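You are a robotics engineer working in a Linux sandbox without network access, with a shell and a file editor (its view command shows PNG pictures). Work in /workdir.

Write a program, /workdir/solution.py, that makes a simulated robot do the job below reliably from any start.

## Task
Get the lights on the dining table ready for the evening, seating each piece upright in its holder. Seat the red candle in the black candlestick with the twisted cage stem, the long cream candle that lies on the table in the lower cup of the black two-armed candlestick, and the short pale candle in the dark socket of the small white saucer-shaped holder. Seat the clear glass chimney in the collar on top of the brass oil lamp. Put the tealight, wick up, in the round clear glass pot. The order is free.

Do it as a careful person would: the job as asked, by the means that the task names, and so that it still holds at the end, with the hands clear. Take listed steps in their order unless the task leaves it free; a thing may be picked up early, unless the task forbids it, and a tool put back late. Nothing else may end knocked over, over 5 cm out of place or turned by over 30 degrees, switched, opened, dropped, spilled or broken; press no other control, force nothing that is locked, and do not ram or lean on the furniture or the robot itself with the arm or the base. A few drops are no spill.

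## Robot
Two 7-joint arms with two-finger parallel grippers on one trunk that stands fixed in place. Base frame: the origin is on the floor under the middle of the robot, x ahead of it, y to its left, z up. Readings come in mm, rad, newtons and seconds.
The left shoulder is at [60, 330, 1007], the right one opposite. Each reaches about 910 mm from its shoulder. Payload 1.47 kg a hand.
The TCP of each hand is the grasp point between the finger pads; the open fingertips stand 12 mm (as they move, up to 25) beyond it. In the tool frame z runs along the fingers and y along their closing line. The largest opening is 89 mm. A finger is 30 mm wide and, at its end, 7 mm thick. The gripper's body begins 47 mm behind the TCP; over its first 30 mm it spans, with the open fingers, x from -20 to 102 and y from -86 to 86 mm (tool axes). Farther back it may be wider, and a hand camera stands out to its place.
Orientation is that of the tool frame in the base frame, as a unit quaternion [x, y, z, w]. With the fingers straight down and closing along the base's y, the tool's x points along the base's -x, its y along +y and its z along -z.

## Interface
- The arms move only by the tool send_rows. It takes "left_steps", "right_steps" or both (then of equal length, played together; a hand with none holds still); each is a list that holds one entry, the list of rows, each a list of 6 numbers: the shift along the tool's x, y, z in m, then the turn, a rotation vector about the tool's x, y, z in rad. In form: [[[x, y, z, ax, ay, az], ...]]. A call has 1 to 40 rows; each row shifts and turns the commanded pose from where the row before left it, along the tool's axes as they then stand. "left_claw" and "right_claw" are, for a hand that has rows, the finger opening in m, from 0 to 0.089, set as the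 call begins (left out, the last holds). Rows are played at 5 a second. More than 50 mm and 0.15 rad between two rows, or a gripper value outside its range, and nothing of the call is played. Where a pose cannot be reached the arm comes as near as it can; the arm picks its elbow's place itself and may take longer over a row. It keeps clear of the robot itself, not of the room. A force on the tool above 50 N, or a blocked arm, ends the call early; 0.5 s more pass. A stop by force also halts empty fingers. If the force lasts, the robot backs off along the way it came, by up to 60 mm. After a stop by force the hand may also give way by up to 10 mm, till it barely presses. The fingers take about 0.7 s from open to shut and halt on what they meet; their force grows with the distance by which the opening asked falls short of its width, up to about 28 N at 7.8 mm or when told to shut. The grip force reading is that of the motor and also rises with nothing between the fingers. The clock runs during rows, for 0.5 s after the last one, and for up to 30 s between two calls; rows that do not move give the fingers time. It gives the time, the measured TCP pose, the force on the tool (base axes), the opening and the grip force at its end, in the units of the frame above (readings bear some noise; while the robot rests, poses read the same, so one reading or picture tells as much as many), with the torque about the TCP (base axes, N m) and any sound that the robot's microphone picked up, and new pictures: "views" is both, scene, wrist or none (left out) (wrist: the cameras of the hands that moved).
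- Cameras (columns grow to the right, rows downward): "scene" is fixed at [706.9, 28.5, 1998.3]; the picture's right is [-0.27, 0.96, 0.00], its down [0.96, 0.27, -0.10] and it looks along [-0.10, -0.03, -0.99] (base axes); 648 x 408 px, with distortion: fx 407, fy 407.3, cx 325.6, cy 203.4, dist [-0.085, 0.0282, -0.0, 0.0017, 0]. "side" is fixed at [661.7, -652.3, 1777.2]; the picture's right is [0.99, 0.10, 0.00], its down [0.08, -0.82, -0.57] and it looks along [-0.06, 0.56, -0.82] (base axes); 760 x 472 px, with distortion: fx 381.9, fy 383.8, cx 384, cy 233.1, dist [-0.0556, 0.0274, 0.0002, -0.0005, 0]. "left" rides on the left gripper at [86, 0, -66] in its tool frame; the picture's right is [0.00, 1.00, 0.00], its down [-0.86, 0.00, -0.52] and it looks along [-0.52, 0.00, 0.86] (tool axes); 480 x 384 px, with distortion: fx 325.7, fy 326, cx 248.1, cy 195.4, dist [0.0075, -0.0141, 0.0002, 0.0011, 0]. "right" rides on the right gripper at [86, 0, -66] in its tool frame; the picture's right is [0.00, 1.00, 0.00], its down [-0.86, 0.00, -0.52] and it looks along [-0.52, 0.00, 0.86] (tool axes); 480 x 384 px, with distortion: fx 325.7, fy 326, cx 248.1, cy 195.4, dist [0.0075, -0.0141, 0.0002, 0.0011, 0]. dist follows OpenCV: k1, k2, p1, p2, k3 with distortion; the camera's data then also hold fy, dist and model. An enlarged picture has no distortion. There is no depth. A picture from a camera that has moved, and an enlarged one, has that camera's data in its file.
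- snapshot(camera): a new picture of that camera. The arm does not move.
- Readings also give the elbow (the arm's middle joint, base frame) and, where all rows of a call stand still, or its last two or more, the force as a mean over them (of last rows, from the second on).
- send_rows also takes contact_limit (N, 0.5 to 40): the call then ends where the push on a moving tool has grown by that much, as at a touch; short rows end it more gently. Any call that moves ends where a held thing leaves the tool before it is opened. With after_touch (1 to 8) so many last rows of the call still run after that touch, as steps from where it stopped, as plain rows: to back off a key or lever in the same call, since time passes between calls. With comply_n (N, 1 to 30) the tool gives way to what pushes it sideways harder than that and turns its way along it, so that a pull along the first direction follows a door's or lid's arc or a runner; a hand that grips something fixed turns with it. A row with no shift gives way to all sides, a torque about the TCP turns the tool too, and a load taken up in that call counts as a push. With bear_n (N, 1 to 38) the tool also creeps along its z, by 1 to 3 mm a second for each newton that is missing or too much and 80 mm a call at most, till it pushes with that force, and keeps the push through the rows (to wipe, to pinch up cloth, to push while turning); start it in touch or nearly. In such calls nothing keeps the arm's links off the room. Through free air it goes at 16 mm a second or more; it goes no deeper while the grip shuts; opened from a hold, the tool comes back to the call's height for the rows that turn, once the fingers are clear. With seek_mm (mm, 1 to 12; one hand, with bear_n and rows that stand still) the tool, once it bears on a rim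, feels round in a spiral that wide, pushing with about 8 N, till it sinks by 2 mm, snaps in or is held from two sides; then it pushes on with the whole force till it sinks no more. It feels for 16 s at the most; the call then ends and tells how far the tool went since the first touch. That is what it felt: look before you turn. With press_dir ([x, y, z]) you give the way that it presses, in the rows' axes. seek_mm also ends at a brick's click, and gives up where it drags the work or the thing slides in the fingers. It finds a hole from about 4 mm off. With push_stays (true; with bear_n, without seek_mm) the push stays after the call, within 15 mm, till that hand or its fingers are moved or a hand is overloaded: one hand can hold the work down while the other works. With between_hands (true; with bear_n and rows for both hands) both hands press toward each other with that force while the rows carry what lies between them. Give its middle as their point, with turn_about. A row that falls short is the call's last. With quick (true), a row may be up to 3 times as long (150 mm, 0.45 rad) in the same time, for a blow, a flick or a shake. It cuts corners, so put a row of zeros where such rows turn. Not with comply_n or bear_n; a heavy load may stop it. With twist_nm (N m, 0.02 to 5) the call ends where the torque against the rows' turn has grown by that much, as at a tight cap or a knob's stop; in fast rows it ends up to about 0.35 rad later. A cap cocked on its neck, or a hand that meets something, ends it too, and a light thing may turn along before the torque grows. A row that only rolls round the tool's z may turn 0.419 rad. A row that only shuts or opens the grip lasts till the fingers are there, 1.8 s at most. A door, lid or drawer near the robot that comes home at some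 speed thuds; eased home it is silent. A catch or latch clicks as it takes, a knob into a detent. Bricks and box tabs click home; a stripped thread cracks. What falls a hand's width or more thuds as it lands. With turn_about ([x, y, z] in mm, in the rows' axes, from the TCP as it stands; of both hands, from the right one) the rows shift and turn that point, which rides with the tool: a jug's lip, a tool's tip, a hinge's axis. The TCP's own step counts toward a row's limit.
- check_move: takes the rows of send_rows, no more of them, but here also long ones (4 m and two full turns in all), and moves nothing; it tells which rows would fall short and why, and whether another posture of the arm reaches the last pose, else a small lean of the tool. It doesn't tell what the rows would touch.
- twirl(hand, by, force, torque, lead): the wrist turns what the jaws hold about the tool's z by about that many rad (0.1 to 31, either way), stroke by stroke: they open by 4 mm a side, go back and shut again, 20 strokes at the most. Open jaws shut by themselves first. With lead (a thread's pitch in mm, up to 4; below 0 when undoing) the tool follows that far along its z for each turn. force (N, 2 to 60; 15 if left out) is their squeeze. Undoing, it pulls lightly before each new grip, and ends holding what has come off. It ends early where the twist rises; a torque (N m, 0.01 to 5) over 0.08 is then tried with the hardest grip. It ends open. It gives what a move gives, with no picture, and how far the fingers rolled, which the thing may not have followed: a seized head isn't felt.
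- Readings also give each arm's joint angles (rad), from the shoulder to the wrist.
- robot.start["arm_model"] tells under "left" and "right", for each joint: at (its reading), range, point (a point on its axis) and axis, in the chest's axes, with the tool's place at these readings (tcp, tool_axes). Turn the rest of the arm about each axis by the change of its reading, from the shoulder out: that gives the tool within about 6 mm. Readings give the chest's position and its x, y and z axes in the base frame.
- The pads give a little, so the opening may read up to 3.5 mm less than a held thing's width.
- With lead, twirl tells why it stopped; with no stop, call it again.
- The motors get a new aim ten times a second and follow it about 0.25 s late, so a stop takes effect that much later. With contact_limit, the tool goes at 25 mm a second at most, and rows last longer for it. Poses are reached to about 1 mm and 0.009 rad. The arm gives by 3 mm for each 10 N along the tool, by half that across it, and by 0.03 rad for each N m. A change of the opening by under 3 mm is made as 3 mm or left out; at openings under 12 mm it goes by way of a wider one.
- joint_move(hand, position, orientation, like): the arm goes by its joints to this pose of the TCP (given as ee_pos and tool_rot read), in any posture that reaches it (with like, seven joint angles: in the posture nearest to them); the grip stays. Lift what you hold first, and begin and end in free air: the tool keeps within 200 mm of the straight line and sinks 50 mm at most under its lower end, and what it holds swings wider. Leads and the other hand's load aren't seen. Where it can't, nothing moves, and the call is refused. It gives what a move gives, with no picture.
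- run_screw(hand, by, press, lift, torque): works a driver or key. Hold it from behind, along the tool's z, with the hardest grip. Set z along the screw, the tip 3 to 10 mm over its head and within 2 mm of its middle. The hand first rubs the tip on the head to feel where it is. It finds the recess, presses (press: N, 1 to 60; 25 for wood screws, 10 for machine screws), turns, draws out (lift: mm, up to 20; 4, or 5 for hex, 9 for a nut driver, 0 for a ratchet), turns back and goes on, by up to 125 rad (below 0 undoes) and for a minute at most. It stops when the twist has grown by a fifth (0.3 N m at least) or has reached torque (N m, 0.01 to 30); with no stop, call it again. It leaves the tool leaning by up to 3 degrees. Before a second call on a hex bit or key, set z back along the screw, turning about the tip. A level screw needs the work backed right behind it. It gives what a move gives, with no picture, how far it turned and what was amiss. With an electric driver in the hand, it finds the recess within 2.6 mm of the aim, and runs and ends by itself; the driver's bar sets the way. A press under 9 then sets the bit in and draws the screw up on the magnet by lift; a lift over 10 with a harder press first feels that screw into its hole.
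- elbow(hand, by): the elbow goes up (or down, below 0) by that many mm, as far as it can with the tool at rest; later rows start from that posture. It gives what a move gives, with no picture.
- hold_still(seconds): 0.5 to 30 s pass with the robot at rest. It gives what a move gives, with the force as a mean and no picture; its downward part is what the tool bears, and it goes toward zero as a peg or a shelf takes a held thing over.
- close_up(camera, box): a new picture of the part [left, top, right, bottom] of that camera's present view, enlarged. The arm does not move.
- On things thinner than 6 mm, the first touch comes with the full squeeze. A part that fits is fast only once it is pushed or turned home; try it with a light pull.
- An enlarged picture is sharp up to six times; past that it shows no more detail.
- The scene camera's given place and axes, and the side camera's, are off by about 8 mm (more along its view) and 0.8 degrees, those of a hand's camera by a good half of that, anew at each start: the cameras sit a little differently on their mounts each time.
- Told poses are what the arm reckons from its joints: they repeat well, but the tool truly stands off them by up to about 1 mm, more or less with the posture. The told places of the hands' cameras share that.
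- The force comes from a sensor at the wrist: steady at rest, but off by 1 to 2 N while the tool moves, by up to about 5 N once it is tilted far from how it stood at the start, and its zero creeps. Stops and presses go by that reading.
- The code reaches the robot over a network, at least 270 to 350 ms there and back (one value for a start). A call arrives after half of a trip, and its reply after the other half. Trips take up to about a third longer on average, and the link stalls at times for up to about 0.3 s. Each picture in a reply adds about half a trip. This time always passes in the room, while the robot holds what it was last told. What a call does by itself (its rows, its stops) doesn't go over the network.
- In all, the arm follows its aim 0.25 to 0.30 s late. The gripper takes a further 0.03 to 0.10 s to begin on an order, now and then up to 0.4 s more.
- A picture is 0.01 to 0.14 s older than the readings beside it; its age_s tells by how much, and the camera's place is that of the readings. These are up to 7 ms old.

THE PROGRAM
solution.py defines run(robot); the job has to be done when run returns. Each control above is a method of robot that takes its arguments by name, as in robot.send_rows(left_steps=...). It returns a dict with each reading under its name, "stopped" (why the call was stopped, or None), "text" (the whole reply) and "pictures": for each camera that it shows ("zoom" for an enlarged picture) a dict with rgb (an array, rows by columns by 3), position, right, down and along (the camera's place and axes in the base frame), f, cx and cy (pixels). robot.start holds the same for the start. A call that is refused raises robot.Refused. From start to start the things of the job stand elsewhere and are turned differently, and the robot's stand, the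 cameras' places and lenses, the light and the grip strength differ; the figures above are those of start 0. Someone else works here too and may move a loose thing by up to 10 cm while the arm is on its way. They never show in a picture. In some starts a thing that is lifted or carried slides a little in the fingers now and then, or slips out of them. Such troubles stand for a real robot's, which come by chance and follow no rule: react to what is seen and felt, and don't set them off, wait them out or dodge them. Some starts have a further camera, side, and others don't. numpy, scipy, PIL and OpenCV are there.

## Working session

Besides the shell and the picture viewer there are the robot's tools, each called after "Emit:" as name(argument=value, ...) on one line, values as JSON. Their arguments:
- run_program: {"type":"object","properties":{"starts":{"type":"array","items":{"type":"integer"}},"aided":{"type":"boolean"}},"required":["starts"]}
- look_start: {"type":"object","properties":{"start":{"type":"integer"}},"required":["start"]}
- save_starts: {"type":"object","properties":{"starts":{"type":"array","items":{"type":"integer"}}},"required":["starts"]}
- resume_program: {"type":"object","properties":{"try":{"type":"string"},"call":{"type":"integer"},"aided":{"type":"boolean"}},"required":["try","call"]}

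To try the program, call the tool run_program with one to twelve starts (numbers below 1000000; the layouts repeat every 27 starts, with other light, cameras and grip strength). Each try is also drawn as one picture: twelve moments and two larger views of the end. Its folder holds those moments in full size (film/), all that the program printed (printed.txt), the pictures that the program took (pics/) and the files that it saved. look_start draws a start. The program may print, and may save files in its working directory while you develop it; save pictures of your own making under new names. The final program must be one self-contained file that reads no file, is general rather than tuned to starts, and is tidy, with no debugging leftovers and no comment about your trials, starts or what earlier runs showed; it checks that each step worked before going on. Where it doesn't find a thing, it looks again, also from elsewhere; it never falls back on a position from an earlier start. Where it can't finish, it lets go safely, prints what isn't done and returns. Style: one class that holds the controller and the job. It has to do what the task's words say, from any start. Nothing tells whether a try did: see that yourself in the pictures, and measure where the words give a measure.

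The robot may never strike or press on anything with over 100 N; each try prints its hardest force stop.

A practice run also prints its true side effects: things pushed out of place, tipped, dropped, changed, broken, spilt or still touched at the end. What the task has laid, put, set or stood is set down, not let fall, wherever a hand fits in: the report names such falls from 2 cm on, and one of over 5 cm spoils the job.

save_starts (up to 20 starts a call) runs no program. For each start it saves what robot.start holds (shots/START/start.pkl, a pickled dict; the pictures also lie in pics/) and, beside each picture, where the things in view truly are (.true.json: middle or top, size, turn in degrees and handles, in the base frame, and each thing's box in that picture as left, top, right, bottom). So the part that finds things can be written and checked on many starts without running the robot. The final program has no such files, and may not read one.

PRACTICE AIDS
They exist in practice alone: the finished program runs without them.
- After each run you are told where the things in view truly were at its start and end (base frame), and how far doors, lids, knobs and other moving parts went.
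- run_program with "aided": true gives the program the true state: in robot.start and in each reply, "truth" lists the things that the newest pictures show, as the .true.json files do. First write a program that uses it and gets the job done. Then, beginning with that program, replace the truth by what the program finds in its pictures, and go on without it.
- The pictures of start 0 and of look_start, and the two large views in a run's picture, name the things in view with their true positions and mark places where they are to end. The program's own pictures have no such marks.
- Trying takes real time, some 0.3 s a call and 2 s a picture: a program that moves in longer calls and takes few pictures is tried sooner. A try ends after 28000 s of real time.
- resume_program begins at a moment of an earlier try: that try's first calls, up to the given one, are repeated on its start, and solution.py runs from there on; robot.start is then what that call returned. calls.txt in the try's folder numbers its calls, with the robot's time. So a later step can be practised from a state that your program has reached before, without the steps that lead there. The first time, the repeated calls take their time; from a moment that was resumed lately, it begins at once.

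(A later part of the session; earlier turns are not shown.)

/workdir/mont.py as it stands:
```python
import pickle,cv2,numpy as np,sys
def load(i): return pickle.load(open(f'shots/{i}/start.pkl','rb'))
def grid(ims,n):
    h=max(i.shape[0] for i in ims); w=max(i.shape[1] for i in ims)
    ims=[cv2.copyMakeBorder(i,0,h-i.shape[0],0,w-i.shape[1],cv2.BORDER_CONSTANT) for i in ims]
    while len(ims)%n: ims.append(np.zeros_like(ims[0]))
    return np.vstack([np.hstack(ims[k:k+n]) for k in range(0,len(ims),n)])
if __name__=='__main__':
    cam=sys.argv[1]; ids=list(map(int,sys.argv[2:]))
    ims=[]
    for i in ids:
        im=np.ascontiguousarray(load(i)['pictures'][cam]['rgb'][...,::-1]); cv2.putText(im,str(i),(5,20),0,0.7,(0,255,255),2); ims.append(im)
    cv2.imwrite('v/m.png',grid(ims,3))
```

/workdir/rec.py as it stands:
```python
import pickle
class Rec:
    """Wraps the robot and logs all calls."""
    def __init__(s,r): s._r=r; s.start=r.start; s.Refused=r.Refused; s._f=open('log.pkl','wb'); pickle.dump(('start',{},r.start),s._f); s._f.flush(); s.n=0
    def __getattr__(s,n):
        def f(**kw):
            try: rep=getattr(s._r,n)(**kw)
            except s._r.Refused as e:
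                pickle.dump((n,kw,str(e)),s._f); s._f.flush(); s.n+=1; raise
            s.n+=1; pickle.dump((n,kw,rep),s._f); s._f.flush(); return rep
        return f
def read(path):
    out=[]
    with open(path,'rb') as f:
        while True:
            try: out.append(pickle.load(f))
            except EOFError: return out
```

```bash
cd /workdir; R=$(ls -d runs/* | tail -1); grep -v "spare candle', 'centre': \[\(660\|580\).0" $R/printed.txt | cut -c1-220 | head -90
```

```text
chimney left (np.float64(0.7330382858376184), 120, np.float64(-1.3089969389957472)) [-0.06  0.46  0.21  1.87  1.07  0.79  1.17]
4 hover [628.3, 198.6, 943.5] F [-0.2, 0.1, -0.2] gap 58.1 0.1 t 11.3 [628.54 198.91 944.24]
8 at [646.3, 133.8, 884.1] F [-0.3, 0.2, 0.1] gap 58.1 0.0 t 16.1 [645.85 134.31 884.01] None
9 closed [646.1, 134.0, 883.8] F [-0.4, 0.4, -0.2] gap 45.5 27.5 t 18.1
{'name': 'chimney', 'foot': array([89.25, -0.43, 85.9 ]), 'axis': array([-0.74,  0.  , -0.67]), 'width': 45.5}
10 lifted [646.0, 133.9, 928.1] F [0.0, 0.3, -1.0] gap 45.5 26.8 t 19.9
    T {'name': 'lamp chimney', 'centre': [647.0, 130.0, 890.0], 'yaw': -56.0, 'tilt': 0, 'foot_top_z': [805.0, 975.0]}
15 above [737.1, 3.1, 1061.5] F [-0.4, 0.6, -0.8] gap 45.5 27.5 t 25.5 [ 737.49    3.24 1060.8 ]
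    T {'name': 'lamp chimney', 'centre': [740.0, 0.0, 1023.0], 'yaw': -30.0, 'tilt': 0, 'foot_top_z': [937.0, 1108.0]}
17 low [737.1, 3.5, 1040.9] F [-0.4, 0.1, -1.2] gap 45.5 27.6 t 27.1 [-0.39  0.26  0.1 ] [ 7.33 -2.67  2.62]
18 low [737.1, 3.5, 1040.6] F [-0.3, 0.1, -0.9] gap 45.5 28.1 t 28.1 [-0.39  0.26 -0.2 ] [-4.82  3.    3.16]
19 low [737.5, 2.7, 1041.4] F [0.2, 0.0, -1.0] gap 45.5 27.9 t 29.2 [ 0.01 -0.54  0.6 ] [-2.05 -5.01 -6.01]
    T {'name': 'lamp chimney', 'centre': [740.0, 0.0, 1002.0], 'yaw': -30.0, 'tilt': 0, 'foot_top_z': [917.0, 1088.0]}
23 down [738.5, 2.4, 1023.9] F [-0.2, 0.0, -0.1] gap 45.5 27.5 t 37.4 stopped in row 21 (left hand): the force on the tool changed by as much as was asked; the commanded pose now lies on the row's line, as far along as t

    T {'name': 'lamp chimney', 'centre': [741.0, -1.0, 985.0], 'yaw': -30.0, 'tilt': 0, 'foot_top_z': [900.0, 1070.0]}
26 back [738.8, 2.5, 1024.7] F [-0.3, 0.0, -0.9] gap 45.5 27.9 t 40.1 [-0.4  0.1  0. ]
27 open [738.8, 2.5, 1024.6] F [-0.2, 0.0, -0.3] gap 51.4 0.1 t 41.7
    T {'name': 'lamp chimney', 'centre': [741.0, -1.0, 985.0], 'yaw': -29.0, 'tilt': 0, 'foot_top_z': [900.0, 1070.0]}
    T {'name': 'lamp chimney', 'centre': [741.0, -1.0, 985.0], 'yaw': -29.0, 'tilt': 0, 'foot_top_z': [900.0, 1070.0]}
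short candle left (np.float64(0.4886921905584123), 75.0, 0.0) [-0.35  0.53  0.16  1.89  0.52  0.9  -2.14]
33 hover [590.5, 366.0, 859.1] F [-0.2, -0.2, -0.2] gap 42.3 0.1 t 56.7 [590.   366.17 859.46]
37 at [589.8, 354.0, 790.1] F [-0.1, 0.1, -0.1] gap 42.3 0.1 t 61.0 [590.   353.49 790.62] None
38 closed [589.9, 354.1, 790.2] F [-0.1, 0.1, -0.2] gap 22.0 28.2 t 62.9
{'name': 'short candle', 'foot': array([55.95, -0.5 , 52.62]), 'axis': array([-0.88,  0.  , -0.47]), 'width': 22.0}
39 lifted [590.0, 353.8, 835.2] F [-0.3, 0.1, -0.6] gap 22.0 28.1 t 64.7
    T {'name': 'twisted candlestick socket', 'yaw': 180.0}
    T {'name': 'twin candlestick low socket', 'yaw': 180.0}
    T {'name': 'candle', 'centre': [589.0, 344.0, 815.0], 'yaw': 180.0, 'tilt': 90, 'foot_top_z': [805.0, 826.0]}
    T {'name': 'twisted candlestick', 'centre': [860.0, 300.0, 886.0], 'yaw': 180.0, 'tilt': 0, 'foot_top_z': [760.0, 1012.0]}
    T {'name': 'twin candlestick', 'centre': [872.0, 85.0, 985.0], 'yaw': 180.0, 'tilt': 0, 'foot_top_z': [760.0, 1210.0]}
44 above [698.5, 257.9, 895.4] F [-0.7, 0.6, -0.7] gap 21.7 27.7 t 73.2 [698.87 256.86 895.6 ]
    T {'name': 'twisted candlestick socket', 'yaw': 180.0}
    T {'name': 'twin candlestick low socket', 'yaw': 180.0}
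    T {'name': 'candle', 'centre': [710.0, 240.0, 886.0], 'yaw': 24.0, 'tilt': 1, 'foot_top_z': [821.0, 951.0]}
    T {'name': 'twisted candlestick', 'centre': [860.0, 300.0, 886.0], 'yaw': 180.0, 'tilt': 0, 'foot_top_z': [760.0, 1012.0]}
    T {'name': 'twin candlestick', 'centre': [872.0, 85.0, 985.0], 'yaw': 180.0, 'tilt': 0, 'foot_top_z': [760.0, 1210.0]}
46 low [699.2, 256.2, 875.5] F [-0.3, 0.3, -0.8] gap 21.7 27.9 t 74.6 [ 0.33 -0.66 -0.1 ] [-5.07 -1.27  1.3 ]
47 low [698.6, 256.5, 875.7] F [-0.4, 0.3, -0.6] gap 21.7 27.1 t 75.6 [-0.27 -0.36  0.1 ] [6.19 0.9  2.09]
48 low [698.7, 256.6, 875.8] F [-0.3, 0.2, -0.5] gap 21.7 28.2 t 76.6 [-0.17 -0.26  0.2 ] [4.68 1.71 1.18]
    T {'name': 'twisted candlestick socket', 'yaw': 180.0}
    T {'name': 'twin candlestick low socket', 'yaw': 180.0}
    T {'name': 'candle', 'centre': [710.0, 240.0, 866.0], 'yaw': 24.0, 'tilt': 1, 'foot_top_z': [801.0, 932.0]}
    T {'name': 'twisted candlestick', 'centre': [860.0, 300.0, 886.0], 'yaw': 180.0, 'tilt': 0, 'foot_top_z': [760.0, 1012.0]}
    T {'name': 'twin candlestick', 'centre': [872.0, 85.0, 985.0], 'yaw': 180.0, 'tilt': 0, 'foot_top_z': [760.0, 1210.0]}
52 down [699.7, 257.0, 846.4] F [-0.4, 0.4, 0.0] gap 21.7 28.3 t 86.7 stopped in row 32 (left hand): the force on the tool changed by as much as was asked; the commanded pose now lies on the row's line, as far along as t

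    T {'name': 'twisted candlestick socket', 'yaw': 180.0}
    T {'name': 'twin candlestick low socket', 'yaw': 180.0}
    T {'name': 'candle', 'centre': [710.0, 240.0, 837.0], 'yaw': 24.0, 'tilt': 1, 'foot_top_z': [772.0, 902.0]}
    T {'name': 'twisted candlestick', 'centre': [860.0, 300.0, 886.0], 'yaw': 180.0, 'tilt': 0, 'foot_top_z': [760.0, 1012.0]}
    T {'name': 'twin candlestick', 'centre': [872.0, 85.0, 985.0], 'yaw': 180.0, 'tilt': 0, 'foot_top_z': [760.0, 1210.0]}
55 back [699.5, 256.9, 847.3] F [-0.4, 0.3, -0.6] gap 21.7 27.2 t 89.3 [-0.2  0.1  0. ]
56 open [699.1, 256.3, 846.9] F [-0.4, 0.1, 0.0] gap 36.4 0.0 t 90.9
    T {'name': 'twisted candlestick socket', 'yaw': 180.0}
    T {'name': 'twin candlestick low socket', 'yaw': 180.0}
    T {'name': 'candle', 'centre': [712.0, 240.0, 837.0], 'yaw': 20.0, 'tilt': 0, 'foot_top_z': [772.0, 902.0]}
    T {'name': 'twisted candlestick', 'centre': [860.0, 300.0, 886.0], 'yaw': 180.0, 'tilt': 0, 'foot_top_z': [760.0, 1012.0]}
    T {'name': 'twin candlestick', 'centre': [872.0, 85.0, 985.0], 'yaw': 180.0, 'tilt': 0, 'foot_top_z': [760.0, 1210.0]}
    T {'name': 'twisted candlestick socket', 'yaw': 180.0}
    T {'name': 'twin candlestick low socket', 'yaw': 180.0}
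    T {'name': 'candle', 'centre': [711.0, 240.0, 837.0], 'yaw': 20.0, 'tilt': 0, 'foot_top_z': [772.0, 902.0]}
    T {'name': 'twisted candlestick', 'centre': [860.0, 300.0, 886.0], 'yaw': 180.0, 'tilt': 0, 'foot_top_z': [760.0, 1012.0]}
    T {'name': 'twin candlestick', 'centre': [872.0, 85.0, 985.0], 'yaw': 180.0, 'tilt': 0, 'foot_top_z': [760.0, 1210.0]}
red candle left (np.float64(0.6108652381980153), 75.0, 0.0) [ 0.36  0.67  0.18  1.75  0.83  0.59 -1.76]
63 hover [579.6, -27.9, 858.4] F [-0.4, -0.1, -0.2] gap 40.2 0.1 t 103.1 [580.   -27.21 858.79]
67 at [580.6, -42.7, 789.2] F [0.0, -0.1, 0.1] gap 40.2 0.0 t 107.5 [580.   -42.95 790.58] None
68 closed [580.9, -42.7, 789.5] F [0.5, -0.3, 0.9] gap 22.0 27.8 t 109.5
{'name': 'red candle', 'foot': array([52.24,  1.  , 60.22]), 'axis': array([-0.82, -0.  , -0.57]), 'width': 22.0}
69 lifted [580.6, -41.7, 833.9] F [-0.2, -0.1, -0.7] gap 22.0 27.8 t 111.3
    T {'name': 'twisted candlestick socket', 'yaw': 180.0}
    T {'name': 'twin candlestick low socket', 'yaw': 180.0}
    T {'name': 'candle', 'centre': [711.0, 240.0, 837.0], 'yaw': 20.0, 'tilt': 0, 'foot_top_z': [772.0, 902.0]}
    T {'name': 'twin candlestick', 'centre': [872.0, 85.0, 985.0], 'yaw': 180.0, 'tilt': 0, 'foot_top_z': [760.0, 1210.0]}
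    T {'name': 'twisted candlestick', 'centre': [860.0, 300.0, 886.0], 'yaw': 180.0, 'tilt': 0, 'foot_top_z': [760.0, 1012.0]}
75 above [841.0, 297.6, 1115.3] F [-0.3, -0.1, -0.2] gap 22.0 28.2 t 118.7 [ 840.69  297.11 1114.8 ]
    T {'name': 'spare candle', 'centre': [860.0, 299.0, 1137.0], 'yaw': 96.0, 'tilt': 0, 'foot_top_z': [1037.0, 1237.0]}
    T {'name': 'twisted candlestick socket', 'yaw': 180.0}
    T {'name': 'twin candlestick low socket', 'yaw': 180.0}
    T {'name': 'candle', 'centre': [711.0, 240.0, 837.0], 'yaw': 20.0, 'tilt': 0, 'foot_top_z': [772.0, 902.0]}
    T {'name': 'twisted candlestick', 'centre': [860.0, 300.0, 886.0], 'yaw': 180.0, 'tilt': 0, 'foot_top_z': [760.0, 1012.0]}
    T {'name': 'twin candlestick', 'centre': [872.0, 85.0, 985.0], 'yaw': 180.0, 'tilt': 0, 'foot_top_z': [760.0, 1210.0]}
77 low [840.4, 297.1, 1095.2] F [-0.1, -0.2, -0.5] gap 22.0 28.2 t 120.3 [-0.29 -0.01  0.4 ] [ 1.22 -0.43  7.31]
78 low [840.5, 297.5, 1095.2] F [-0.2, -0.2, -0.7] gap 22.0 28.2 t 121.3 [-0.19  0.39  0.4 ] [ 2.39 -2.15 -3.44]
79 low [841.0, 296.0, 1093.7] F [-0.1, -0.1, -0.6] gap 22.0 28.3 t 122.3 [ 0.31 -1.11 -1.1 ] [ 0.62 -2.24 -4.36]
    T {'name': 'spare candle', 'centre': [861.0, 298.0, 1116.0], 'yaw': 96.0, 'tilt': 0, 'foot_top_z': [1016.0, 1216.0]}
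    T {'name': 'twisted candlestick socket', 'yaw': 180.0}
    T {'name': 'twin candlestick low socket', 'yaw': 180.0}
    T {'name': 'candle', 'centre': [711.0, 240.0, 837.0], 'yaw': 20.0, 'tilt': 0, 'foot_top_z': [772.0, 902.0]}
    T {'name': 'twisted candlestick', 'centre': [860.0, 300.0, 886.0], 'yaw': 180.0, 'tilt': 0, 'foot_top_z': [760.0, 1012.0]}
```

```bash
cd /workdir; cat > showlog.py <<'E'
import cv2,numpy as np,sys,glob
from mont import grid
from rec import read
def rundir(a): return sorted(glob.glob('runs/*'))[-1] if a=='-' else glob.glob('runs/'+a+'*')[0]
if __name__=='__main__':
  L=read(rundir(sys.argv[1])+'/log.pkl'); ims=[]
  if len(sys.argv)==2: print([(i,k.get('camera')) for i,(n,k,r) in enumerate(L) if i and isinstance(r,dict) and r.get('pictures')]); sys.exit()
  for i in sys.argv[4:]:
    p=list(L[int(i)][2]['pictures'].values())[0]; im=p['rgb'][...,::-1]
    if p['down'][2]>0.2: im=im[::-1,::-1]
    im=cv2.resize(np.ascontiguousarray(im),None,fx=float(sys.argv[3]),fy=float(sys.argv[3]),interpolation=cv2.INTER_AREA); cv2.putText(im,i,(5,20),0,0.6,(0,255,255),1); ims.append(im)
  cv2.imwrite('v/m.png',grid(ims,int(sys.argv[2])))
E
python3 showlog.py -; python3 showlog.py - 4 0.8 5 13 16 20 34 40 43 49 64 73 76 80 94 100 105 114
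```

```text
[(5, 'left'), (7, 'left'), (11, 'left'), (14, 'left'), (16, 'left'), (20, 'left'), (24, 'left'), (28, 'left'), (30, 'left'), (34, 'left'), (36, 'left'), (40, 'left'), (43, 'left'), (45, 'left'), (49, 'left'), (53, 'left'), (57, 'left'), (59, 'left'), (64, 'left'), (66, 'left'), (70, 'left'), (74, 'left'), (76, 'left'), (80, 'left'), (84, 'left'), (88, 'left'), (90, 'left'), (94, 'right'), (96, 'right'), (100, 'right'), (103, 'right'), (105, 'right'), (109, 'right'), (114, 'right'), (118, 'right'), (120, 'right')]Traceback (most recent call last):
  File "/workdir/showlog.py", line 9, in <module>
    p=list(L[int(i)][2]['pictures'].values())[0]; im=p['rgb'][...,::-1]
      ~~~~~~~~~~~~~~~~~~~~~~~~~~~~~~~~~~~~~~~^^^
IndexError: list index out of range
```

```bash
cd /workdir; python3 showlog.py - 4 0.8 5 14 16 20 34 40 43 49 64 74 76 80 94 103 105 114
```

```text
(no output)
```

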